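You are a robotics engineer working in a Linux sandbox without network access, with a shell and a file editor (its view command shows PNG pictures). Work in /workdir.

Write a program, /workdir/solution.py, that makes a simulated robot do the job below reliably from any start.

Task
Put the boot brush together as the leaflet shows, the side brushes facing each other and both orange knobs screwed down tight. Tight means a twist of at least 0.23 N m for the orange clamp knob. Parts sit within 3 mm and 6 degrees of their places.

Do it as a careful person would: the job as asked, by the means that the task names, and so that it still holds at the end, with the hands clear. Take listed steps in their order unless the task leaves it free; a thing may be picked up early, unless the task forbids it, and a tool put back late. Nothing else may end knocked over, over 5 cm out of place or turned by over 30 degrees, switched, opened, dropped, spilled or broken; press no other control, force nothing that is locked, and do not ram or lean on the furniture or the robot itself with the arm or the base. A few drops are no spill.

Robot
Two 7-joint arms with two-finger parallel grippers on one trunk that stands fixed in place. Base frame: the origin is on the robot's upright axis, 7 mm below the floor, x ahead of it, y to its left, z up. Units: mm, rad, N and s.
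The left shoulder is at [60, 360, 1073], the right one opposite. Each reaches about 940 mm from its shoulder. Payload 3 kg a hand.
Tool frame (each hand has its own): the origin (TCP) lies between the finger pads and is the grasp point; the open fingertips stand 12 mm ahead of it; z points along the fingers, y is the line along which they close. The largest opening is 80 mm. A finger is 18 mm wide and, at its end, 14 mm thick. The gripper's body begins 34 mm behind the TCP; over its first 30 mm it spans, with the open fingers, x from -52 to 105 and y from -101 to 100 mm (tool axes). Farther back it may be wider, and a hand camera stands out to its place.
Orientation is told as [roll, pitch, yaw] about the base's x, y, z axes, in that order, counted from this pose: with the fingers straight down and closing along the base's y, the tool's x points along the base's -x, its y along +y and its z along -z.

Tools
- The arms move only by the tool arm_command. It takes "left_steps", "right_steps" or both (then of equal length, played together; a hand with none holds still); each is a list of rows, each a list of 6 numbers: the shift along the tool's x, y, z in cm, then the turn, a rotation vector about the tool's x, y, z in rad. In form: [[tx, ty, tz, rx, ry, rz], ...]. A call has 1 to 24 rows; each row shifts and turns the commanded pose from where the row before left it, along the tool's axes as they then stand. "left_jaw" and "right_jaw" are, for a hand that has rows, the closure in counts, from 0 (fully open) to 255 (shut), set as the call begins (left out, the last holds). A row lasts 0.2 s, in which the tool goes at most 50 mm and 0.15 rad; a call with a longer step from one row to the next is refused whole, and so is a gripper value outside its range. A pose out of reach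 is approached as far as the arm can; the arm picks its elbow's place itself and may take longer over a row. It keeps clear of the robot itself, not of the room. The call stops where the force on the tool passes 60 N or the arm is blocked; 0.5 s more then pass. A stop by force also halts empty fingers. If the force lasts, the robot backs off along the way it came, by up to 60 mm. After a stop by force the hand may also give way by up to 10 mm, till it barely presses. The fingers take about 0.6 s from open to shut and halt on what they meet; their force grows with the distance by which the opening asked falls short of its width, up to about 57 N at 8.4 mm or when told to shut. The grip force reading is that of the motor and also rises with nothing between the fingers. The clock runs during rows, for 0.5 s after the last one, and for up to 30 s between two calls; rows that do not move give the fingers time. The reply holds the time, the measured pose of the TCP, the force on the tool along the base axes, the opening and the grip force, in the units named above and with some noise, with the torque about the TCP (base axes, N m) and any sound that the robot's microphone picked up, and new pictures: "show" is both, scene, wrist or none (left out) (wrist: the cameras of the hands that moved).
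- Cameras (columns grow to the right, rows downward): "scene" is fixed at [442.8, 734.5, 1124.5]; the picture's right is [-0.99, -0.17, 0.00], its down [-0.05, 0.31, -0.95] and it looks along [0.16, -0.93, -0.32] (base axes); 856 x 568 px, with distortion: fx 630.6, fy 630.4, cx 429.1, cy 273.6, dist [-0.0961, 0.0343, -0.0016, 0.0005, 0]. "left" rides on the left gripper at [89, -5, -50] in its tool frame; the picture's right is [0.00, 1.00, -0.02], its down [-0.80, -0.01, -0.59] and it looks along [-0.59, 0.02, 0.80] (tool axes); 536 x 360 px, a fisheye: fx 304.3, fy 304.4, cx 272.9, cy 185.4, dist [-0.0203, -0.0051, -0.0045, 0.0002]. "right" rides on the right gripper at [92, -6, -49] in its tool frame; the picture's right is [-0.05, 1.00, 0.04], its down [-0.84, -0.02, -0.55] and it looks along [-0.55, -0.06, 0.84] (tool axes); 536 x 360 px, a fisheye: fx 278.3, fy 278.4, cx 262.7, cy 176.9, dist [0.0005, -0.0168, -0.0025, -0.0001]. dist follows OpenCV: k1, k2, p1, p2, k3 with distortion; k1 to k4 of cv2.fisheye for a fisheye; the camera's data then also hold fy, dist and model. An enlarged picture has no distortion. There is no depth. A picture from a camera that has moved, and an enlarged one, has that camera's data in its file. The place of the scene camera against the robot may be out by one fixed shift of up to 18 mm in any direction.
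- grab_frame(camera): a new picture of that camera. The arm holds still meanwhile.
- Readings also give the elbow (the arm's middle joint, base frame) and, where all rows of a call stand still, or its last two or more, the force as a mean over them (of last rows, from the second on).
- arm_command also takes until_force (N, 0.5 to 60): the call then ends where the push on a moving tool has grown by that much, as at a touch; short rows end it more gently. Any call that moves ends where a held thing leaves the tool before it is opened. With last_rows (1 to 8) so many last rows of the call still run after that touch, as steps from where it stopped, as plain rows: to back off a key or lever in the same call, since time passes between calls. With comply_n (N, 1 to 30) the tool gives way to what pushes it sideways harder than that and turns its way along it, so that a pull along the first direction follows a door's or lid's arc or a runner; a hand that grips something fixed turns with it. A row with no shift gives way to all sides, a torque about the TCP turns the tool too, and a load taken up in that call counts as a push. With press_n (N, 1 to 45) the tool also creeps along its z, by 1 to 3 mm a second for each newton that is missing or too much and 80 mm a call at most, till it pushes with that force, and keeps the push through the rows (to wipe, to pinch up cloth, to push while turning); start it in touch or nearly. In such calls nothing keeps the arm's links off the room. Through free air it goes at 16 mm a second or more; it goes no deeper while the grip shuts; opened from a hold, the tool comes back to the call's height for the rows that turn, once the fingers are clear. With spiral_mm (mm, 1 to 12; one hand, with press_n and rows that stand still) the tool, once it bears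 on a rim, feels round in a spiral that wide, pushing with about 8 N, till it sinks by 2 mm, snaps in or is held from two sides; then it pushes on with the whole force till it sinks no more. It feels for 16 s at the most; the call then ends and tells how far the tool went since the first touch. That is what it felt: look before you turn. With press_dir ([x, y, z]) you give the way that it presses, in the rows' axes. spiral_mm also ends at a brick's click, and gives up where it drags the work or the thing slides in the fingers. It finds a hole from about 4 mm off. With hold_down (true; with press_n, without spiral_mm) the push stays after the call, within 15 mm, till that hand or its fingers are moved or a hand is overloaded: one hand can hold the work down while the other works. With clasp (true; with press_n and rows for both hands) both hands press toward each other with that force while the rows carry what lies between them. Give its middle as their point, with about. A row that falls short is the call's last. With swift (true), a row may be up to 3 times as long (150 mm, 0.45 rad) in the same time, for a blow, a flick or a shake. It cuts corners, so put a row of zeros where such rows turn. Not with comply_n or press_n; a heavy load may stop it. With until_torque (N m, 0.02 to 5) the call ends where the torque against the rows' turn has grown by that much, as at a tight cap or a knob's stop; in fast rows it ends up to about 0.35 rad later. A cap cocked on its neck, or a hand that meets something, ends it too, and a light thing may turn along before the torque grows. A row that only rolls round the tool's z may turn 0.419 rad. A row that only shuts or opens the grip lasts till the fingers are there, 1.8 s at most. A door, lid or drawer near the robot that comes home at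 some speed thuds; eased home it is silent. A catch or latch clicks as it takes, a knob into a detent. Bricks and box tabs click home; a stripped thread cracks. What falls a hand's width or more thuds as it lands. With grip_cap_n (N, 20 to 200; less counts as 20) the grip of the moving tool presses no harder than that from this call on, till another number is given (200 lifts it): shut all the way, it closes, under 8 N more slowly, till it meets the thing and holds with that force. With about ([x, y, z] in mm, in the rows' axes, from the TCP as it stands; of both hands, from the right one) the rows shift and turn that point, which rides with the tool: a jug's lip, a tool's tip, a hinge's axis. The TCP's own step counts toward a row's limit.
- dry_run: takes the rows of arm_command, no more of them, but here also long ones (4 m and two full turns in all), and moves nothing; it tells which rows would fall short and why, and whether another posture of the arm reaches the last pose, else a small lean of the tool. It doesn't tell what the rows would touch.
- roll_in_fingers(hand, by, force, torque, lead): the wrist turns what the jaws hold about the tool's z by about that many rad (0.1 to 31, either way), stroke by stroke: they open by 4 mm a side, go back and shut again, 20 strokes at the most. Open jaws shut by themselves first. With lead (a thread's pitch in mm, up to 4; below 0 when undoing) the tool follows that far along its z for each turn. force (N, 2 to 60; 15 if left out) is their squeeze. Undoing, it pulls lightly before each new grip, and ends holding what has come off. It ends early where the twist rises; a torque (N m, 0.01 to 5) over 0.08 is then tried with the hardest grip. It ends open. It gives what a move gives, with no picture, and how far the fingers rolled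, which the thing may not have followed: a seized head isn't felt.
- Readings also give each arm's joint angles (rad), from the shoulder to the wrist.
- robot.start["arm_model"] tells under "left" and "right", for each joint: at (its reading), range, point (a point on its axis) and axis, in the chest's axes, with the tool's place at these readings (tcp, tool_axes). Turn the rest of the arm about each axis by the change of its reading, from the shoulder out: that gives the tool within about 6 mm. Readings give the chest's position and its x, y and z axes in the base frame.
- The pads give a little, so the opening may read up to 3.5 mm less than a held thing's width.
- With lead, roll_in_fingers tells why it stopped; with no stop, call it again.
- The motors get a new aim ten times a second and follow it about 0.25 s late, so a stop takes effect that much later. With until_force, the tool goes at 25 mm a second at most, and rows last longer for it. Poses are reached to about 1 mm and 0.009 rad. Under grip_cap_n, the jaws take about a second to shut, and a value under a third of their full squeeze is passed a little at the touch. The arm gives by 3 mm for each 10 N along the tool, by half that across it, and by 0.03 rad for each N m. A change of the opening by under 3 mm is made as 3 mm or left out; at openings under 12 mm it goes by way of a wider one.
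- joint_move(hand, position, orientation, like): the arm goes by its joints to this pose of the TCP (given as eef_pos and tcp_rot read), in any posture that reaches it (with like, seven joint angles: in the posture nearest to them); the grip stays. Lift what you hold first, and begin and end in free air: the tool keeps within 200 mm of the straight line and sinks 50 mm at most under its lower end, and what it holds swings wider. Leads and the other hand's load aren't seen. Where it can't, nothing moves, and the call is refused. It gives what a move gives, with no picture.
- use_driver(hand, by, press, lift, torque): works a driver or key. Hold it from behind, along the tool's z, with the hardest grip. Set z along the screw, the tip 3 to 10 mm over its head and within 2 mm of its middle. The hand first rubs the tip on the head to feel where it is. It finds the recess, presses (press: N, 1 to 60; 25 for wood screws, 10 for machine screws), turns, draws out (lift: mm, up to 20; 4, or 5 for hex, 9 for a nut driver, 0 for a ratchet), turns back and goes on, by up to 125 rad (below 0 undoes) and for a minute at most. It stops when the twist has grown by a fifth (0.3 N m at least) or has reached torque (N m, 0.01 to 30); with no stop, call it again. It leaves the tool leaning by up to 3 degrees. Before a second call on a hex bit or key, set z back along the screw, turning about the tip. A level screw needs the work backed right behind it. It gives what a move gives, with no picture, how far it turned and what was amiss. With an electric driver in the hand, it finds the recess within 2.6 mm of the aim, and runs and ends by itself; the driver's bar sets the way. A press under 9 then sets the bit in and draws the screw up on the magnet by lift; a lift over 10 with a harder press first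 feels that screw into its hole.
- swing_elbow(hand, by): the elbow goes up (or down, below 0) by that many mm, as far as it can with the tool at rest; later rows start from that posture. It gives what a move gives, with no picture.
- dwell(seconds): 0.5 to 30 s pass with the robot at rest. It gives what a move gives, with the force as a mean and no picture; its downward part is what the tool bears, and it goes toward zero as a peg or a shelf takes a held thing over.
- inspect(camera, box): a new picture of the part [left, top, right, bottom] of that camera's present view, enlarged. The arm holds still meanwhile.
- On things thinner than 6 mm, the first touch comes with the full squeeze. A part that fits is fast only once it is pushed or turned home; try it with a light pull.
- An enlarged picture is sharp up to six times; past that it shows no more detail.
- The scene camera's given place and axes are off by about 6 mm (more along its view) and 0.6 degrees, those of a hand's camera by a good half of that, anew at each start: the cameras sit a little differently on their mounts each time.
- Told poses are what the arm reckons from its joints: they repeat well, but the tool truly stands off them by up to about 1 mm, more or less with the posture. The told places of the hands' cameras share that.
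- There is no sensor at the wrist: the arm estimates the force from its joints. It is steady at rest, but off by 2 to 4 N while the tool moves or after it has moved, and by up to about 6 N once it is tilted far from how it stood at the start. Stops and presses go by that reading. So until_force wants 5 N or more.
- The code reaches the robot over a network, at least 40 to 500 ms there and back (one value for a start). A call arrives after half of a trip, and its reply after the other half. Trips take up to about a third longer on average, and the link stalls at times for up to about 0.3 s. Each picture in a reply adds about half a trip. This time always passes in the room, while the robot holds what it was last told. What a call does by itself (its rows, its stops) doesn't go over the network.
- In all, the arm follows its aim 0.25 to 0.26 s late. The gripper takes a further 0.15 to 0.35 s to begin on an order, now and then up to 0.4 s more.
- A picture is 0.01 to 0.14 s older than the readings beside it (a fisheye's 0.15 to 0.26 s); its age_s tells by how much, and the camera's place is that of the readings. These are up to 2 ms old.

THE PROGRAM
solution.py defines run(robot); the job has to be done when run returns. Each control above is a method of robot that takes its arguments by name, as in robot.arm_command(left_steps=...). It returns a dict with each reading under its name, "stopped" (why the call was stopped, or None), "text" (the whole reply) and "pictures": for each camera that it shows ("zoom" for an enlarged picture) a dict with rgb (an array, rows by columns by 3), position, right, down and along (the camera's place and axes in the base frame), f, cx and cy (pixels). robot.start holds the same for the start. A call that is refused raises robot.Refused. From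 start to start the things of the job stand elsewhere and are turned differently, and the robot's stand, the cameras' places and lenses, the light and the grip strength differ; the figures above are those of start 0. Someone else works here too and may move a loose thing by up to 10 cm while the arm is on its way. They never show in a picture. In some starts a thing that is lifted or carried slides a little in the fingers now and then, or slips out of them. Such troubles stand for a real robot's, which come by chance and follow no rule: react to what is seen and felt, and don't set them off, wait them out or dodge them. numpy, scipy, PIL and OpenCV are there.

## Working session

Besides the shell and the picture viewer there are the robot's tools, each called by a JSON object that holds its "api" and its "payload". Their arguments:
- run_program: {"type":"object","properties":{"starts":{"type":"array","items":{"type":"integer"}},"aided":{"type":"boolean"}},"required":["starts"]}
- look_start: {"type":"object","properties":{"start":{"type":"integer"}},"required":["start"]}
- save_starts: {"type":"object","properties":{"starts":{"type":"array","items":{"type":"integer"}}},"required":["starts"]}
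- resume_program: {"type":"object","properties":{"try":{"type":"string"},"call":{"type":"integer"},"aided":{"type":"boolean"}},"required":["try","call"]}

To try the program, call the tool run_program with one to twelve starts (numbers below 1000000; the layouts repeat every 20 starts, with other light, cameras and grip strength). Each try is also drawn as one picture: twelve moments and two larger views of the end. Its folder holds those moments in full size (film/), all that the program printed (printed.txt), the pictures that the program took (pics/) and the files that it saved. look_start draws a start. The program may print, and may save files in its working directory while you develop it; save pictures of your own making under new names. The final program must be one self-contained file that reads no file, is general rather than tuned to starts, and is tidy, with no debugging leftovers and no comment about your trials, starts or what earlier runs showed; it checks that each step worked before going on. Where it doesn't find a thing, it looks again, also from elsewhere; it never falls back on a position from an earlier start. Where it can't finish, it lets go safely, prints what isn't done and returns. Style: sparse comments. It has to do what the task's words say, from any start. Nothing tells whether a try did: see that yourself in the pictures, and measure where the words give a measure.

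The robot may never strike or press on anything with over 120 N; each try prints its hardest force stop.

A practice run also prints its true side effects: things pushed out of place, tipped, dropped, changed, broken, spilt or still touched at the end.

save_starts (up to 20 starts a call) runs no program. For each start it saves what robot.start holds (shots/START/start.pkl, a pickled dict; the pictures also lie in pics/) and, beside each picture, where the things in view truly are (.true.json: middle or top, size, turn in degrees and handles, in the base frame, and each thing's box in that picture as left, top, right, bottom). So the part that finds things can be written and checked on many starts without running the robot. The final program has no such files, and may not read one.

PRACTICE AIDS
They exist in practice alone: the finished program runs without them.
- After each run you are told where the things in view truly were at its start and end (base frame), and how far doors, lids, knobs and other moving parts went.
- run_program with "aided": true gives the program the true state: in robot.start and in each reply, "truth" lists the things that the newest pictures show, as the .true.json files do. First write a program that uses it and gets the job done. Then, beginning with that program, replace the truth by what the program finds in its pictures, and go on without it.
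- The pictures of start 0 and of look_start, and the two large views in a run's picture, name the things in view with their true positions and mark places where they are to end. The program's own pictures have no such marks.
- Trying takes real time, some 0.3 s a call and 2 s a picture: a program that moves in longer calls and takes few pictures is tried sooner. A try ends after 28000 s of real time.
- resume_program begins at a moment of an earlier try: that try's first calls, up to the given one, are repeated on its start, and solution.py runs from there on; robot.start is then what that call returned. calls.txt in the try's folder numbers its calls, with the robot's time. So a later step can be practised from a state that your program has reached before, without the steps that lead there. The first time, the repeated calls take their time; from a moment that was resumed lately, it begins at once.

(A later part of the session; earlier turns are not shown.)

```bash
cd /workdir && ls runs/056_start500 && head -c 1500 runs/056_start500/calls.txt && echo && tail -c 1500 runs/056_start500/calls.txt; cat kn3.py
```

```text
calls.txt
film
film.png
pics
printed.txt
solution.py
1 0.2 s grab_frame
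2 0.4 s grab_frame
3 3.2 s arm_command
4 5.4 s arm_command
5 5.5 s grab_frame
6 7.8 s arm_command
7 8.1 s grab_frame
8 10.0 s arm_command
9 10.1 s grab_frame
10 12.0 s arm_command
11 12.1 s grab_frame
12 14.3 s arm_command
13 14.4 s grab_frame
14 16.7 s arm_command
15 16.8 s grab_frame
16 18.7 s arm_command
17 18.8 s grab_frame
18 20.8 s arm_command
19 20.9 s grab_frame
20 26.9 s arm_command
21 27.0 s grab_frame
22 31.5 s arm_command
23 31.8 s grab_frame
24 36.4 s arm_command
25 36.5 s grab_frame
26 42.2 s arm_command
27 44.0 s arm_command
28 47.5 s arm_command
29 47.7 s grab_frame
30 52.2 s arm_command
31 52.3 s grab_frame
32 56.9 s arm_command
33 57.0 s grab_frame
34 61.0 s arm_command
35 62.5 s arm_command
36 68.1 s arm_command
37 71.4 s arm_command
38 73.0 s arm_command
39 75.3 s arm_command
40 76.7 s arm_command
41 76.8 s grab_frame
42 84.4 s arm_command
43 89.1 s arm_command
44 93.1 s arm_command
45 93.3 s grab_frame
46 94.6 s arm_command
47 95.6 s arm_command
48 98.8 s arm_command
49 100.5 s arm_command
50 101.9 s arm_command
51 104.0 s arm_command
52 107.4 s arm_command
53 111.6 s arm_command
54 111.8 s grab_frame
55 112.9 s arm_command
56 114.1 s arm_command
57 117.5 s arm_command
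58 118.8 s arm_command
59 120.4 s arm_command
60 122.0 s arm_command
61 122.1 s grab_frame
62 125.2 s arm_command
63 125.4 s grab_frame
64 128.0 s arm_command
65 130.3 s arm_command
66 134.3 s arm_command
67 134.4 s grab_frame
68 135.5 s arm_command
69 136.5 s arm_command
s arm_command
371 680.3 s arm_command
372 681.3 s arm_command
373 682.4 s arm_command
374 685.4 s arm_command
375 687.3 s arm_command
376 691.2 s arm_command
377 692.9 s arm_command
378 694.1 s arm_command
379 695.1 s arm_command
380 698.1 s arm_command
381 700.2 s arm_command
382 702.6 s arm_command
383 705.6 s arm_command
384 708.0 s arm_command
385 710.4 s arm_command
386 713.0 s arm_command
387 714.7 s arm_command
388 716.1 s arm_command
389 717.1 s arm_command
390 720.1 s arm_command
391 721.9 s arm_command
392 724.3 s arm_command
393 726.7 s arm_command
394 729.1 s arm_command
395 731.5 s arm_command
396 733.8 s arm_command
397 735.4 s arm_command
398 737.0 s arm_command
399 738.0 s arm_command
400 741.1 s arm_command
401 742.8 s arm_command
402 745.2 s arm_command
403 748.1 s arm_command
404 750.5 s arm_command
405 753.1 s arm_command
406 755.3 s arm_command
407 756.9 s arm_command
408 758.4 s arm_command
409 759.4 s arm_command
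410 762.4 s arm_command
411 764.1 s arm_command
412 766.6 s arm_command
413 768.0 s arm_command
414 769.6 s arm_command
415 770.8 s arm_command
416 771.8 s arm_command
417 772.8 s arm_command
418 774.4 s arm_command
419 776.1 s arm_command
420 777.7 s arm_command
421 778.7 s arm_command
422 779.8 s arm_command
423 780.9 s arm_command
424 781.9 s arm_command
425 783.6 s arm_command
426 784.6 s arm_command
427 786.2 s arm_command
428 787.4 s arm_command
429 787.6 s grab_frame
430 790.7 s arm_command
431 790.8 s grab_frame
432 796.7 s arm_command
import sys,glob,pickle,numpy as np
for d in [d for r in sys.argv[1:] for d in sorted(glob.glob('runs/%s'%r))]:
    try:F=pickle.load(open(d+'/fits.pkl','rb'))
    except:continue
    o=[];e=None
    for f in F:
        if f['kind']!='knob' or not f['truth']:continue
        t=min(f['truth'],key=lambda t:np.linalg.norm(np.array(t['centre'])-f['pose'][:3,3]))
        if f['who']=='check_hold':e=t
        if f['who']=='sits' and e:o.append('in %d end %d turn %.2f'%(e['yaw'],t['yaw'],np.radians(e['yaw']-t['yaw'])%(2*np.pi)));e=None
    print(d[5:],' | '.join(o))
```

View /workdir/runs/056_start506/film.png

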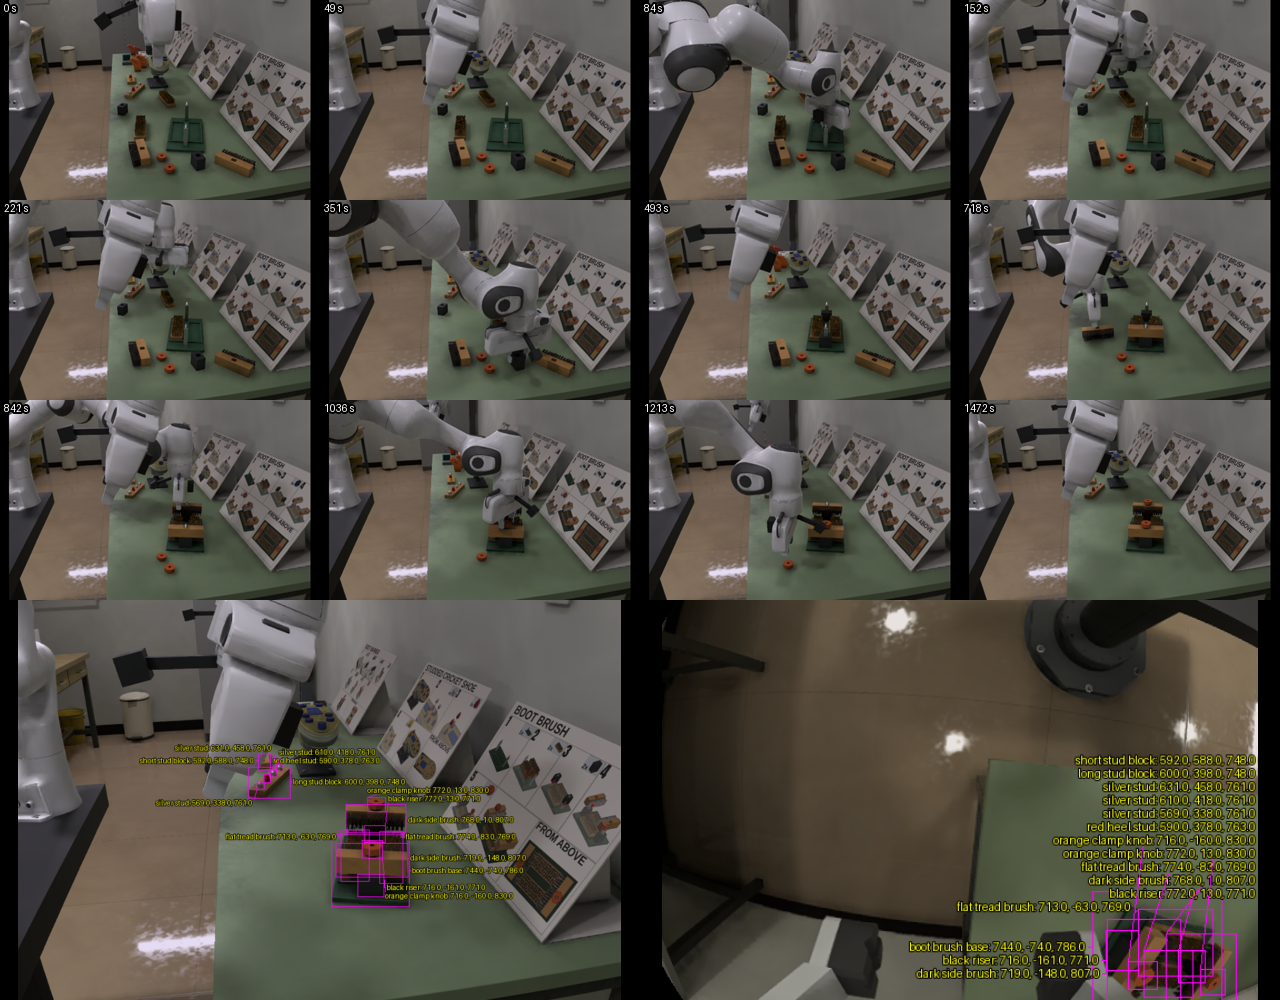

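```bash
cd /workdir; cmp solution.py tmp/solution_v4.py && echo same
```

```text
same
```

{"api": "run_program", "payload": {"starts": [512,513,514,515,516,517,518,519,520,527,535,536]}}

```text
start 512: the program ran to its end; ended at 1038 s after 526 calls; force stops 0; side effects: none; picture: runs/057_start512/film.png
truly, at the start (base frame, mm): boot brush base middle [672.0, 97.0, 788.0], turned -68.0 degrees; flat tread brush middle [635.0, 387.0, 761.0], turned -46.0 degrees; black riser middle [812.0, 139.0, 762.0], turned -2.0 degrees; dark side brush middle [492.0, 337.0, 757.0], turned 178.0 degrees; flat tread brush middle [640.0, -98.0, 761.0], turned -57.0 degrees; black riser middle [789.0, -186.0, 762.0], turned -135.0 degrees; dark side brush middle [484.0, -127.0, 757.0], turned -140.0 degrees; orange clamp knob middle [666.0, 259.0, 750.0], turned -45.0 degrees; orange clamp knob middle [748.0, -90.0, 750.0], turned 95.0 degrees; silver stud middle [555.0, 494.0, 764.0], turned -70.0 degrees
truly, at the end (base frame, mm): boot brush base middle [677.0, 96.0, 788.0], turned -66.0 degrees; flat tread brush middle [706.0, 108.0, 772.0], turned 113.0 degrees; black riser middle [642.0, 177.0, 773.0], turned -68.0 degrees; dark side brush middle [647.0, 166.0, 808.0], turned -66.0 degrees; flat tread brush middle [649.0, 84.0, 772.0], turned -66.0 degrees; black riser middle [713.0, 16.0, 773.0], turned 114.0 degrees; dark side brush middle [708.0, 27.0, 808.0], turned 114.0 degrees; orange clamp knob middle [642.0, 177.0, 831.0], turned 160.0 degrees; orange clamp knob middle [713.0, 16.0, 831.0], turned -163.0 degrees; silver stud middle [555.0, 494.0, 764.0], turned -70.0 degrees; red heel stud middle [539.0, 537.0, 767.0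], turned -70.0 degrees; silver stud middle [524.0, 579.0, 764.0], turned -70.0 degrees; long stud block middle [532.0, 558.0, 751.0], turned -70.0 degrees; silver stud middle [509.0, 621.0, 764.0], turned -70.0 degrees
truly, parts that move: light switch rocker turns from -7 (shut) to 7 (open) degrees: 7 at the start, 7 to 7 on the way, 7 at the end
Looking again: the left arm fell short of its goal
Looking again: the riser is not where it was

start 513: the program ran to its end; ended at 1026 s after 443 calls; force stops 0; side effects: none; picture: runs/057_start513/film.png
truly, at the start (base frame, mm): boot brush base middle [691.0, 9.0, 796.0], turned -124.0 degrees; flat tread brush middle [762.0, 230.0, 767.0], turned 179.0 degrees; black riser middle [561.0, 299.0, 768.0], turned -65.0 degrees; dark side brush middle [513.0, 127.0, 763.0], turned 76.0 degrees; flat tread brush middle [512.0, -70.0, 767.0], turned -44.0 degrees; black riser middle [539.0, -218.0, 768.0], turned -62.0 degrees; dark side brush middle [725.0, -226.0, 763.0], turned 7.0 degrees; orange clamp knob middle [632.0, 242.0, 756.0], turned -98.0 degrees; orange clamp knob middle [448.0, -180.0, 756.0], turned 150.0 degrees; silver stud middle [523.0, 422.0, 770.0], turned -148.0 degrees; red heel stud middle [561.0, 446.0, 772.0], turned -148.0 degrees
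truly, at the end (base frame, mm): boot brush base middle [693.0, 11.0, 796.0], turned -125.0 degrees; flat tread brush middle [666.0, 30.0, 779.0], turned -125.0 degrees; black riser middle [746.0, 87.0, 780.0], turned -128.0 degrees; dark side brush middle [739.0, 77.0, 817.0], turned -125.0 degrees; flat tread brush middle [720.0, -8.0, 779.0], turned 55.0 degrees; black riser middle [640.0, -65.0, 780.0], turned -125.0 degrees; dark side brush middle [647.0, -54.0, 817.0], turned 55.0 degrees; orange clamp knob middle [746.0, 87.0, 841.0], turned -41.0 degrees; orange clamp knob middle [639.0, -65.0, 841.0], turned 0.0 degrees; silver stud middle [523.0, 422.0, 770.0], turned -148.0 degrees; red heel stud middle [561.0, 446.0, 772.0], turned -148.0 degrees; silver stud middle [599.0, 470.0, 770.0], turned -148.0 degrees; long stud block middle [580.0, 458.0, 756.0], turned -148.0 degrees; silver stud middle [637.0, 494.0, 770.0], turned -148.0 degrees
Looking again: the side brush is not where it was

start 514: the program ran to its end; ended at 988 s after 456 calls; force stops 0; side effects: none; picture: runs/057_start514/film.png
truly, at the start (base frame, mm): boot brush base middle [571.0, 5.0, 792.0], turned -100.0 degrees; flat tread brush middle [636.0, -228.0, 763.0], turned 9.0 degrees; black riser middle [689.0, 65.0, 765.0], turned 75.0 degrees; dark side brush middle [442.0, -194.0, 759.0], turned 7.0 degrees; flat tread brush middle [561.0, 250.0, 763.0], turned -5.0 degrees; black riser middle [514.0, -214.0, 765.0], turned -105.0 degrees; dark side brush middle [394.0, 74.0, 759.0], turned -133.0 degrees; orange clamp knob middle [453.0, -63.0, 752.0], turned 76.0 degrees; orange clamp knob middle [709.0, -42.0, 752.0], turned 122.0 degrees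; boot brush leaflet middle [868.0, -75.0, 877.0], turned -90.0 degrees; silver stud middle [468.0, 379.0, 766.0], turned -88.0 degrees; red heel stud middle [466.0, 424.0, 769.0], turned -88.0 degrees; silver stud middle [465.0, 469.0, 766.0], turned -88.0 degrees; long stud block middle [465.0, 447.0, 753.0], turned -88.0 degrees; silver stud middle [463.0, 514.0, 766.0], turned -88.0 degrees
truly, at the end (base frame, mm): boot brush base middle [583.0, 1.0, 792.0], turned -111.0 degrees; flat tread brush middle [553.0, 13.0, 775.0], turned -111.0 degrees; black riser middle [550.0, -84.0, 776.0], turned 69.0 degrees; dark side brush middle [611.0, 76.0, 813.0], turned -111.0 degrees; flat tread brush middle [613.0, -10.0, 775.0], turned 69.0 degrees; black riser middle [616.0, 88.0, 776.0], turned -111.0 degrees; dark side brush middle [555.0, -72.0, 813.0], turned 69.0 degrees; orange clamp knob middle [616.0, 87.0, 836.0], turned 97.0 degrees; orange clamp knob middle [550.0, -84.0, 836.0], turned 137.0 degrees; red heel stud middle [466.0, 424.0, 769.0], turned -88.0 degrees; silver stud middle [468.0, 379.0, 766.0], turned -88.0 degrees; silver stud middle [465.0, 469.0, 766.0], turned -88.0 degrees; silver stud middle [463.0, 514.0, 766.0], turned -88.0 degrees; long stud block middle [465.0, 447.0, 753.0], turned -88.0 degrees; short stud block middle [419.0, 634.0, 753.0], turned -89.0 degrees
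truly, parts that move: light switch rocker turns from -7 (shut) to 7 (open) degrees: 7 at the start, 7 to 7 on the way, 7 at the end
Looking again: the right arm fell short of its goal

start 515: the program ran to its end; ended at 908 s after 420 calls; force stops 0; side effects: none; picture: runs/057_start515/film.png
truly, at the start (base frame, mm): boot brush base middle [768.0, -138.0, 791.0], turned 100.0 degrees; flat tread brush middle [570.0, 12.0, 762.0], turned -87.0 degrees; black riser middle [861.0, 49.0, 764.0], turned 0.0 degrees; dark side brush middle [721.0, 60.0, 758.0], turned -147.0 degrees; flat tread brush middle [565.0, -190.0, 762.0], turned 2.0 degrees; black riser middle [487.0, -309.0, 764.0], turned -96.0 degrees; dark side brush middle [761.0, -355.0, 758.0], turned 150.0 degrees; orange clamp knob middle [623.0, 131.0, 751.0], turned 147.0 degrees; orange clamp knob middle [502.0, -386.0, 751.0], turned -163.0 degrees; silver stud middle [588.0, 205.0, 765.0], turned -129.0 degrees; red heel stud middle [616.0, 239.0, 767.0], turned -129.0 degrees; silver stud middle [645.0, 274.0, 765.0], turned -129.0 degrees; long stud block middle [630.0, 257.0, 751.0], turned -129.0 degrees; silver stud middle [673.0, 309.0, 765.0], turned -129.0 degrees
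truly, at the end (base frame, mm): boot brush base middle [768.0, -137.0, 791.0], turned 100.0 degrees; flat tread brush middle [801.0, -131.0, 774.0], turned 100.0 degrees; black riser middle [784.0, -230.0, 775.0], turned 100.0 degrees; dark side brush middle [782.0, -217.0, 812.0], turned 100.0 degrees; flat tread brush middle [736.0, -143.0, 774.0], turned 100.0 degrees; black riser middle [752.0, -45.0, 775.0], turned -79.0 degrees; dark side brush middle [755.0, -57.0, 812.0], turned -80.0 degrees; orange clamp knob middle [784.0, -230.0, 837.0], turned 78.0 degrees; orange clamp knob middle [752.0, -45.0, 837.0], turned 167.0 degrees; silver stud middle [645.0, 274.0, 765.0], turned -129.0 degrees; silver stud middle [673.0, 309.0, 765.0], turned -129.0 degrees; red heel stud middle [616.0, 239.0, 767.0], turned -129.0 degrees; short stud block middle [674.0, 497.0, 751.0], turned -86.0 degrees; long stud block middle [630.0, 257.0, 751.0], turned -129.0 degrees; silver stud middle [588.0, 205.0, 765.0], turned -129.0 degrees

start 516: the program ran to its end; ended at 873 s after 408 calls; force stops 0; side effects: none; picture: runs/057_start516/film.png
truly, at the start (base frame, mm): boot brush base middle [675.0, -22.0, 784.0], turned 97.0 degrees; flat tread brush middle [767.0, 217.0, 757.0], turned 15.0 degrees; black riser middle [504.0, 39.0, 758.0], turned -151.0 degrees; dark side brush middle [576.0, 181.0, 753.0], turned -119.0 degrees; flat tread brush middle [717.0, -222.0, 757.0], turned 47.0 degrees; black riser middle [542.0, -255.0, 758.0], turned -104.0 degrees; dark side brush middle [491.0, -169.0, 753.0], turned -2.0 degrees; orange clamp knob middle [558.0, 287.0, 746.0], turned -116.0 degrees; orange clamp knob middle [823.0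, -122.0, 746.0], turned -57.0 degrees; silver stud middle [474.0, 376.0, 760.0], turned -134.0 degrees; boot brush leaflet middle [980.0, -11.0, 866.0], turned -80.0 degrees; red heel stud middle [506.0, 408.0, 763.0], turned -134.0 degrees; silver stud middle [537.0, 440.0, 760.0], turned -134.0 degrees; long stud block middle [522.0, 424.0, 747.0], turned -134.0 degrees; silver stud middle [569.0, 472.0, 760.0], turned -134.0 degrees
truly, at the end (base frame, mm): boot brush base middle [678.0, -21.0, 784.0], turned 96.0 degrees; flat tread brush middle [647.0, -25.0, 768.0], turned -84.0 degrees; black riser middle [688.0, -110.0, 769.0], turned -84.0 degrees; dark side brush middle [670.0, 55.0, 804.0], turned -84.0 degrees; flat tread brush middle [709.0, -18.0, 768.0], turned 96.0 degrees; black riser middle [668.0, 67.0, 769.0], turned -84.0 degrees; dark side brush middle [686.0, -98.0, 804.0], turned 96.0 degrees; orange clamp knob middle [669.0, 67.0, 827.0], turned -82.0 degrees; orange clamp knob middle [688.0, -109.0, 827.0], turned -43.0 degrees; red heel stud middle [506.0, 408.0, 763.0], turned -134.0 degrees; silver stud middle [474.0, 376.0, 760.0], turned -134.0 degrees; silver stud middle [537.0, 440.0, 760.0], turned -134.0 degrees; silver stud middle [569.0, 472.0, 760.0], turned -134.0 degrees; long stud block middle [522.0, 424.0, 747.0], turned -134.0 degrees; short stud block middle [579.0, 694.0, 760.0], turned -106.0 degrees
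truly, parts that move: light switch rocker turns from -7 (shut) to 7 (open) degrees: 7 at the start, 7 to 7 on the way, 7 at the end

start 517: the program ran to its end; ended at 930 s after 459 calls; force stops 0; side effects: none; picture: runs/057_start517/film.png
truly, at the start (base frame, mm): boot brush base middle [614.0, -79.0, 790.0], turned -69.0 degrees; flat tread brush middle [614.0, 187.0, 762.0], turned -59.0 degrees; black riser middle [798.0, 47.0, 763.0], turned -104.0 degrees; dark side brush middle [745.0, -237.0, 758.0], turned 136.0 degrees; flat tread brush middle [744.0, 172.0, 762.0], turned 14.0 degrees; black riser middle [652.0, -281.0, 763.0], turned -129.0 degrees; dark side brush middle [847.0, -211.0, 758.0], turned -171.0 degrees; orange clamp knob middle [494.0, -118.0, 751.0], turned 68.0 degrees; orange clamp knob middle [561.0, -265.0, 751.0], turned -100.0 degrees; silver stud middle [566.0, 340.0, 766.0], turned -68.0 degrees; red heel stud middle [549.0, 382.0, 768.0], turned -68.0 degrees; silver stud middle [532.0, 424.0, 766.0], turned -68.0 degrees; long stud block middle [541.0, 403.0, 752.0], turned -68.0 degrees; silver stud middle [515.0, 465.0, 766.0], turned -68.0 degrees
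truly, at the end (base frame, mm): boot brush base middle [615.0, -79.0, 790.0], turned -69.0 degrees; flat tread brush middle [644.0, -68.0, 773.0], turned -69.0 degrees; black riser middle [647.0, -163.0, 775.0], turned 110.0 degrees; dark side brush middle [588.0, -7.0, 810.0], turned -69.0 degrees; flat tread brush middle [586.0, -91.0, 773.0], turned -69.0 degrees; black riser middle [584.0, 4.0, 775.0], turned -69.0 degrees; dark side brush middle [642.0, -151.0, 810.0], turned 111.0 degrees; orange clamp knob middle [646.0, -163.0, 833.0], turned 163.0 degrees; orange clamp knob middle [583.0, 4.0, 833.0], turned -55.0 degrees; silver stud middle [515.0, 465.0, 766.0], turned -68.0 degrees; silver stud middle [532.0, 424.0, 766.0], turned -68.0 degrees; red heel stud middle [549.0, 382.0, 768.0], turned -68.0 degrees; long stud block middle [541.0, 403.0, 752.0], turned -68.0 degrees; silver stud middle [566.0, 340.0, 766.0], turned -68.0 degrees; short stud block middle [519.0, 610.0, 752.0], turned -86.0 degrees
Looking again: the side brush slipped out of the fingers

start 518: the program ran to its end; ended at 908 s after 414 calls; force stops 0; side effects: none; picture: runs/057_start518/film.png
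truly, at the start (base frame, mm): boot brush base middle [672.0, -2.0, 778.0], turned -170.0 degrees; flat tread brush middle [509.0, 89.0, 750.0], turned -104.0 degrees; black riser middle [609.0, 121.0, 751.0], turned -101.0 degrees; dark side brush middle [745.0, 147.0, 746.0], turned 72.0 degrees; flat tread brush middle [446.0, -64.0, 750.0], turned -101.0 degrees; black riser middle [611.0, -250.0, 751.0], turned -23.0 degrees; dark side brush middle [662.0, -154.0, 746.0], turned 88.0 degrees; orange clamp knob middle [512.0, 200.0, 739.0], turned -147.0 degrees; orange clamp knob middle [542.0, -174.0, 739.0], turned 173.0 degrees; silver stud middle [555.0, 397.0, 753.0], turned -94.0 degrees; red heel stud middle [558.0, 441.0, 755.0], turned -94.0 degrees; long stud block middle [559.0, 464.0, 740.0], turned -94.0 degrees; silver stud middle [560.0, 486.0, 753.0], turned -94.0 degrees
truly, at the end (base frame, mm): boot brush base middle [672.0, 0.0, 778.0], turned -170.0 degrees; flat tread brush middle [678.0, -32.0, 761.0], turned -170.0 degrees; black riser middle [761.0, 16.0, 763.0], turned -171.0 degrees; dark side brush middle [595.0, -15.0, 799.0], turned 10.0 degrees; flat tread brush middle [666.0, 31.0, 761.0], turned -170.0 degrees; black riser middle [582.0, -17.0, 763.0], turned -170.0 degrees; dark side brush middle [750.0, 14.0, 799.0], turned -170.0 degrees; orange clamp knob middle [761.0, 16.0, 822.0], turned 175.0 degrees; orange clamp knob middle [582.0, -17.0, 822.0], turned -49.0 degrees; red heel stud middle [558.0, 441.0, 755.0], turned -94.0 degrees; silver stud middle [555.0, 397.0, 753.0], turned -94.0 degrees; silver stud middle [560.0, 486.0, 753.0], turned -94.0 degrees; long stud block middle [559.0, 464.0, 740.0], turned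 -94.0 degrees; silver stud middle [563.0, 531.0, 753.0], turned -94.0 degrees; short stud block middle [559.0, 682.0, 740.0], turned -95.0 degrees

start 519: the program ran to its end; ended at 770 s after 360 calls; force stops 0; side effects: none; picture: runs/057_start519/film.png
truly, at the start (base frame, mm): boot brush base middle [588.0, 92.0, 782.0], turned -95.0 degrees; flat tread brush middle [412.0, 167.0, 753.0], turned -43.0 degrees; black riser middle [414.0, 288.0, 754.0], turned 17.0 degrees; dark side brush middle [602.0, -120.0, 749.0], turned -7.0 degrees; flat tread brush middle [634.0, 317.0, 753.0], turned 173.0 degrees; black riser middle [385.0, -107.0, 754.0], turned -27.0 degrees; dark side brush middle [421.0, 27.0, 749.0], turned -30.0 degrees; orange clamp knob middle [506.0, 300.0, 741.0], turned 36.0 degrees; orange clamp knob middle [459.0, -139.0, 741.0], turned -15.0 degrees; silver stud middle [459.0, 406.0, 755.0], turned -93.0 degrees; red heel stud middle [461.0, 451.0, 758.0], turned -93.0 degrees; boot brush leaflet middle [843.0, 37.0, 876.0], turned -89.0 degrees; silver stud middle [463.0, 495.0, 755.0], turned -93.0 degrees; long stud block middle [462.0, 473.0, 742.0], turned -93.0 degrees; silver stud middle [466.0, 540.0, 755.0], turned -93.0 degrees
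truly, at the end (base frame, mm): boot brush base middle [590.0, 91.0, 782.0], turned -96.0 degrees; flat tread brush middle [622.0, 87.0, 765.0], turned -96.0 degrees; black riser middle [599.0, 184.0, 766.0], turned -96.0 degrees; dark side brush middle [581.0, 11.0, 803.0], turned 84.0 degrees; flat tread brush middle [557.0, 94.0, 765.0], turned 84.0 degrees; black riser middle [580.0, -3.0, 766.0], turned 84.0 degrees; dark side brush middle [598.0, 172.0, 803.0], turned -96.0 degrees; orange clamp knob middle [580.0, -2.0, 827.0], turned -144.0 degrees; orange clamp knob middle [599.0, 184.0, 827.0], turned 88.0 degrees; red heel stud middle [461.0, 451.0, 758.0], turned -93.0 degrees; silver stud middle [459.0, 406.0, 755.0], turned -93.0 degrees; silver stud middle [463.0, 495.0, 755.0], turned -93.0 degrees; long stud block middle [462.0, 473.0, 742.0], turned -93.0 degrees; silver stud middle [466.0, 540.0, 755.0], turned -93.0 degrees

start 520: the program ran to its end; ended at 782 s after 431 calls; force stops 0; side effects: none; picture: runs/057_start520/film.png
truly, at the start (base frame, mm): boot brush base middle [710.0, 14.0, 794.0], turned -10.0 degrees; flat tread brush middle [418.0, -134.0, 766.0], turned 88.0 degrees; black riser middle [611.0, -141.0, 768.0], turned -179.0 degrees; dark side brush middle [492.0, 99.0, 762.0], turned 97.0 degrees; flat tread brush middle [483.0, -203.0, 766.0], turned 76.0 degrees; black riser middle [747.0, -145.0, 768.0], turned -32.0 degrees; dark side brush middle [692.0, -247.0, 762.0], turned -1.0 degrees; orange clamp knob middle [497.0, 247.0, 755.0], turned -52.0 degrees; orange clamp knob middle [481.0, -33.0, 755.0], turned -58.0 degrees; silver stud middle [587.0, 364.0, 769.0], turned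 -84.0 degrees; red heel stud middle [583.0, 408.0, 772.0], turned -84.0 degrees; long stud block middle [580.0, 431.0, 756.0], turned -84.0 degrees; silver stud middle [578.0, 453.0, 769.0], turned -84.0 degrees; silver stud middle [573.0, 498.0, 769.0], turned -84.0 degrees
truly, at the end (base frame, mm): boot brush base middle [675.0, 0.0, 794.0], turned -4.0 degrees; flat tread brush middle [673.0, -31.0, 778.0], turned 176.0 degrees; black riser middle [585.0, 7.0, 779.0], turned -4.0 degrees; dark side brush middle [753.0, -5.0, 815.0], turned 175.0 degrees; flat tread brush middle [677.0, 31.0, 778.0], turned -4.0 degrees; black riser middle [765.0, -6.0, 779.0], turned -4.0 degrees; dark side brush middle [598.0, 6.0, 815.0], turned -4.0 degrees; orange clamp knob middle [585.0, 7.0, 838.0], turned -43.0 degrees; orange clamp knob middle [765.0, -6.0, 838.0], turned 46.0 degrees; red heel stud middle [583.0, 408.0, 772.0], turned -84.0 degrees; silver stud middle [587.0, 364.0, 769.0], turned -84.0 degrees; long stud block middle [580.0, 431.0, 756.0], turned -84.0 degrees

start 527: the program ran to its end; ended at 916 s after 457 calls; force stops 0; side effects: none; picture: runs/057_start527/film.png
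truly, at the start (base frame, mm): boot brush base middle [676.0, -72.0, 789.0], turned 81.0 degrees; flat tread brush middle [496.0, 64.0, 762.0], turned -94.0 degrees; black riser middle [419.0, 0.0, 763.0], turned 25.0 degrees; dark side brush middle [520.0, -230.0, 758.0], turned -176.0 degrees; flat tread brush middle [657.0, 178.0, 762.0], turned 88.0 degrees; black riser middle [462.0, -104.0, 763.0], turned -64.0 degrees; dark side brush middle [428.0, -271.0, 758.0], turned 153.0 degrees; orange clamp knob middle [544.0, 193.0, 751.0], turned -165.0 degrees; orange clamp knob middle [646.0, -224.0, 751.0], turned 167.0 degrees; silver stud middle [509.0, 243.0, 765.0], turned -51.0 degrees; red heel stud middle [480.0, 278.0, 768.0], turned -51.0 degrees; silver stud middle [452.0, 312.0, 765.0], turned -51.0 degrees; long stud block middle [466.0, 295.0, 752.0], turned -51.0 degrees; silver stud middle [424.0, 347.0, 765.0], turned -51.0 degrees
truly, at the end (base frame, mm): boot brush base middle [676.0, -71.0, 789.0], turned 81.0 degrees; flat tread brush middle [645.0, -67.0, 773.0], turned -100.0 degrees; black riser middle [661.0, -158.0, 774.0], turned 80.0 degrees; dark side brush middle [663.0, -147.0, 809.0], turned 80.0 degrees; flat tread brush middle [706.0, -77.0, 773.0], turned 81.0 degrees; black riser middle [690.0, 15.0, 774.0], turned -99.0 degrees; dark side brush middle [688.0, 4.0, 809.0], turned -99.0 degrees; orange clamp knob middle [690.0, 16.0, 832.0], turned -131.0 degrees; orange clamp knob middle [661.0, -158.0, 832.0], turned -89.0 degrees; silver stud middle [424.0, 347.0, 765.0], turned -51.0 degrees; silver stud middle [452.0, 312.0, 765.0], turned -51.0 degrees; red heel stud middle [480.0, 278.0, 768.0], turned -51.0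 degrees; long stud block middle [466.0, 295.0, 752.0], turned -51.0 degrees; silver stud middle [509.0, 243.0, 765.0], turned -51.0 degrees; short stud block middle [445.0, 595.0, 765.0], turned -107.0 degrees
truly, parts that move: light switch rocker turns from -7 (shut) to 7 (open) degrees: 7 at the start, 7 to 7 on the way, 7 at the end
Looking again: the tread brush is not where it was

start 535: the program ran to its end; ended at 1102 s after 516 calls; force stops 0; side effects: none; picture: runs/057_start535/film.png
truly, at the start (base frame, mm): boot brush base middle [768.0, -138.0, 791.0], turned 100.0 degrees; flat tread brush middle [570.0, 12.0, 762.0], turned -87.0 degrees; black riser middle [861.0, 49.0, 764.0], turned 0.0 degrees; dark side brush middle [721.0, 60.0, 758.0], turned -147.0 degrees; flat tread brush middle [565.0, -190.0, 762.0], turned 2.0 degrees; black riser middle [487.0, -309.0, 764.0], turned -96.0 degrees; dark side brush middle [761.0, -355.0, 758.0], turned 150.0 degrees; orange clamp knob middle [623.0, 131.0, 751.0], turned 147.0 degrees; orange clamp knob middle [502.0, -386.0, 751.0], turned -163.0 degrees; silver stud middle [588.0, 205.0, 765.0], turned -129.0 degrees; red heel stud middle [616.0, 239.0, 767.0], turned -129.0 degrees; long stud block middle [630.0, 257.0, 751.0], turned -129.0 degrees; silver stud middle [645.0, 274.0, 765.0], turned -129.0 degrees; silver stud middle [673.0, 309.0, 765.0], turned -129.0 degrees
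truly, at the end (base frame, mm): boot brush base middle [768.0, -137.0, 791.0], turned 99.0 degrees; flat tread brush middle [800.0, -131.0, 774.0], turned 99.0 degrees; black riser middle [783.0, -230.0, 775.0], turned 99.0 degrees; dark side brush middle [781.0, -217.0, 812.0], turned 99.0 degrees; flat tread brush middle [735.0, -141.0, 774.0], turned 99.0 degrees; black riser middle [753.0, -43.0, 775.0], turned -81.0 degrees; dark side brush middle [756.0, -56.0, 812.0], turned -81.0 degrees; orange clamp knob middle [783.0, -229.0, 837.0], turned 84.0 degrees; orange clamp knob middle [753.0, -44.0, 837.0], turned 170.0 degrees; silver stud middle [645.0, 274.0, 765.0], turned -129.0 degrees; silver stud middle [673.0, 309.0, 765.0], turned -129.0 degrees; red heel stud middle [616.0, 239.0, 767.0], turned -129.0 degrees; short stud block middle [674.0, 497.0, 751.0], turned -86.0 degrees; long stud block middle [630.0, 257.0, 751.0], turned -129.0 degrees; silver stud middle [588.0, 205.0, 765.0], turned -129.0 degrees
Looking again: the side brush slipped out of the fingers
Looking again: the side brush slipped out of the fingers

start 536: the program ran to its end; ended at 868 s after 411 calls; force stops 0; side effects: none; picture: runs/057_start536/film.png
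truly, at the start (base frame, mm): boot brush base middle [675.0, -22.0, 784.0], turned 97.0 degrees; flat tread brush middle [767.0, 217.0, 757.0], turned 15.0 degrees; black riser middle [504.0, 39.0, 758.0], turned -151.0 degrees; dark side brush middle [576.0, 181.0, 753.0], turned -119.0 degrees; flat tread brush middle [717.0, -222.0, 757.0], turned 47.0 degrees; black riser middle [542.0, -255.0, 758.0], turned -104.0 degrees; dark side brush middle [491.0, -169.0, 753.0], turned -2.0 degrees; orange clamp knob middle [558.0, 287.0, 746.0], turned -116.0 degrees; orange clamp knob middle [823.0, -122.0, 746.0], turned -57.0 degrees; silver stud middle [474.0, 376.0, 760.0], turned -134.0 degrees; red heel stud middle [506.0, 408.0, 763.0], turned -134.0 degrees; silver stud middle [537.0, 440.0, 760.0], turned -134.0 degrees; long stud block middle [522.0, 424.0, 747.0], turned -134.0 degrees
truly, at the end (base frame, mm): boot brush base middle [675.0, -22.0, 784.0], turned 97.0 degrees; flat tread brush middle [644.0, -27.0, 768.0], turned -83.0 degrees; black riser middle [686.0, -110.0, 769.0], turned -84.0 degrees; dark side brush middle [665.0, 54.0, 804.0], turned -83.0 degrees; flat tread brush middle [706.0, -19.0, 768.0], turned 97.0 degrees; black riser middle [663.0, 66.0, 769.0], turned -83.0 degrees; dark side brush middle [684.0, -99.0, 804.0], turned 97.0 degrees; orange clamp knob middle [664.0, 66.0, 827.0], turned -87.0 degrees; orange clamp knob middle [686.0, -110.0, 827.0], turned -44.0 degrees; red heel stud middle [506.0, 408.0, 763.0], turned -134.0 degrees; silver stud middle [474.0, 376.0, 760.0], turned -134.0 degrees; silver stud middle [537.0, 440.0, 760.0], turned -134.0 degrees; silver stud middle [569.0, 472.0, 760.0], turned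 -134.0 degrees; long stud block middle [522.0, 424.0, 747.0], turned -134.0 degrees; short stud block middle [579.0, 694.0, 760.0], turned -106.0 degrees
```

```bash
cd /workdir; cmp solution.py tmp/solution_v4.py && echo same; cat src/e_arm.py; for d in runs/056_* runs/057_*; do echo -n "$d "; tail -1 $d/calls.txt; done
```

```text
same
# ---------------------------------------------------------------- arms

STILL = [0.0] * 6
ROW_UNITS = np.array([10, 10, 10, 1, 1, 1])
ARM_GIVE = 0.63
WRIST_RANGE = 2.55


def rows_through(poses):
    return [(step_of(inverse(a) @ b) / ROW_UNITS).tolist() for a, b in zip(poses, poses[1:])]


class Arm:
    def __init__(self, robot, side):
        self.robot, self.side = robot, side
        self.sign = 1 if side == "left" else -1
        self.shoulder = np.array([60.0, 360.0 * self.sign, 1073.0])
        self.camera_error = np.eye(4)
        self.held, self.held_width = None, 0.0
        self.read(robot.start)
        self.aim, self.trust = self.pose, 1
        self.mount = inverse(self.pose) @ self.look().told

    def read(self, reply):
        self.pose = tool_pose(reply[f"{self.side}_eef_pos"], *reply[f"{self.side}_tcp_rot"][::-1])
        self.width = reply[f"{self.side}_grip_width"]
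        self.force = np.array(reply[f"{self.side}_ft_force"])
        self.twist = -np.array(reply[f"{self.side}_ft_torque"]) @ self.pose[:3, 2]

    def look(self):
        return View(self.robot.grab_frame(camera=self.side)["pictures"][self.side], self)

    def heading(self, point):
        return np.arctan2(point[1] - self.shoulder[1], point[0] - self.shoulder[0])

    def easy_yaw(self, point):
        return self.heading(point) - self.sign * np.pi / 4

    def wrist_turn(self, pose):
        """How far the last joint stands from the middle of its range."""
        return wrap(lean_and_yaw(pose)[1] - self.easy_yaw(pose[:3, 3]))

    def spare_reach(self, pose):
        x, y, z = apply(inverse(pose), self.shoulder)
        return 710 - np.hypot(np.hypot(x, y) - WRIST_OUT, z + WRIST_BACK)

    def reaches(self, pose):
        return (0 < self.spare_reach(pose) < 500 and self.sign * pose[1, 3] > -170
                and abs(self.wrist_turn(pose)) < WRIST_RANGE - lean_of(pose))

    def drawn_in(self, pose, margin):
        """The pose, shifted toward the shoulder if it leaves less spare reach than that."""
        inward = unit((self.shoulder - pose[:3, 3]) * [1, 1, 0])
        return frame(inward * max(0, margin - self.spare_reach(pose))) @ pose

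    def path(self, start, goal, step):
        """Poses along a straight line, turning the way that the wrist allows."""
        a, b = (np.r_[p[:3, 3], lean_and_yaw(p)[0], self.easy_yaw(p[:3, 3]) + self.wrist_turn(p)]
                for p in (start, goal))
        count = int(max(norm((b - a)[:3]) / step, norm((b - a)[3:]) / 0.12)) + 2
        return [frame(c[:3], rot(c[3:6]) @ rot(UP * c[6]) @ DOWN) for c in np.linspace(a, b, count)]

    def command(self, rows, **options):
        reply = self.robot.arm_command(**{f"{self.side}_steps": rows}, **options)
        self.read(reply)
        for row in rows:
            self.aim = self.aim @ nudge(row * ROW_UNITS)
        if reply["stopped"]:
            self.aim, self.trust = self.pose, 1
        elif "press_n" in options:
            self.aim, self.trust = at_height(self.aim, self.pose[2, 3] - ARM_GIVE * self.force[2]), 1
        return reply["stopped"]

    def move(self, goal, step=40.0, guard=None):
        """Goes straight to the goal; tells why it stopped short, if it did."""
        rows = rows_through(self.path(self.aim, goal, step)) + [STILL]
        for first in range(0, len(rows), 24):
            stopped = self.command(rows[first:first + 24], **({"until_force": guard} if guard else {}))
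            if self.held and self.width < self.held_width - 2:
                raise Failed(f"the {self.held.kind} slipped out of the fingers")
            if stopped:
                return stopped
            error = step_of(inverse(self.aim) @ self.pose)
            if norm(error[:3]) > 7 + ARM_GIVE * (guard or 0) or norm(error[3:]) > 0.06:
                self.aim, self.trust = self.pose, 1
                raise Failed(f"the {self.side} arm fell short of its goal")
        # The commanded pose is never reported, so it is averaged from the measured ones.
        self.trust = min(self.trust + 1, 4)
        self.aim = self.aim @ nudge(error / self.trust)
        return None

    def go(self, goal, step=40.0, guard=None):
        stopped = self.move(goal, step, guard)
        if stopped:
            raise Failed(stopped)

    def press(self, force, spiral=0):
        """Presses straight down, maybe feeling round for an opening; gives the height reached."""
        options = {"spiral_mm": spiral} if spiral else {}
        self.command([STILL] * 5, press_n=force, press_dir=(-self.aim[2, :3]).tolist(), **options)
        return self.pose[2, 3]

    def jaw(self, width):
        self.command([STILL], **{f"{self.side}_jaw": int(np.clip(255 * (1 - width / 80), 0, 255))})

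    def grip(self):
        """Shuts hard to line the part up, then slackens, since a hard grip may shoot a slipping part away."""
        self.jaw(0)
        self.held_width = self.width
        self.jaw(self.width - 3)

    def ease(self):
        """Takes off the push that a press leaves behind."""
        self.press(1)

    def load(self, pose):
        """The held part with the tool at that pose."""
        return self.held.at(pose @ self.held.pose)


runs/056_start500 432 796.7 s arm_command
runs/056_start501 454 918.1 s arm_command
runs/056_start502 391 745.7 s arm_command
runs/056_start503 470 965.8 s arm_command
runs/056_start504 403 857.0 s arm_command
runs/056_start505 611 1293.0 s arm_command
runs/056_start506 664 1472.0 s arm_command
runs/056_start507 569 1241.3 s arm_command
runs/056_start508 442 881.5 s arm_command
runs/056_start509 446 962.0 s arm_command
runs/056_start510 430 806.5 s arm_command
runs/056_start511 562 1149.6 s arm_command
runs/057_start512 526 1038.2 s arm_command
runs/057_start513 443 1026.0 s arm_command
runs/057_start514 456 988.3 s arm_command
runs/057_start515 420 907.5 s arm_command
runs/057_start516 408 872.5 s arm_command
runs/057_start517 459 929.6 s arm_command
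runs/057_start518 414 907.4 s arm_command
runs/057_start519 360 769.7 s arm_command
runs/057_start520 431 781.9 s arm_command
runs/057_start527 457 916.2 s arm_command
runs/057_start535 516 1102.2 s arm_command
runs/057_start536 411 868.0 s arm_command
```

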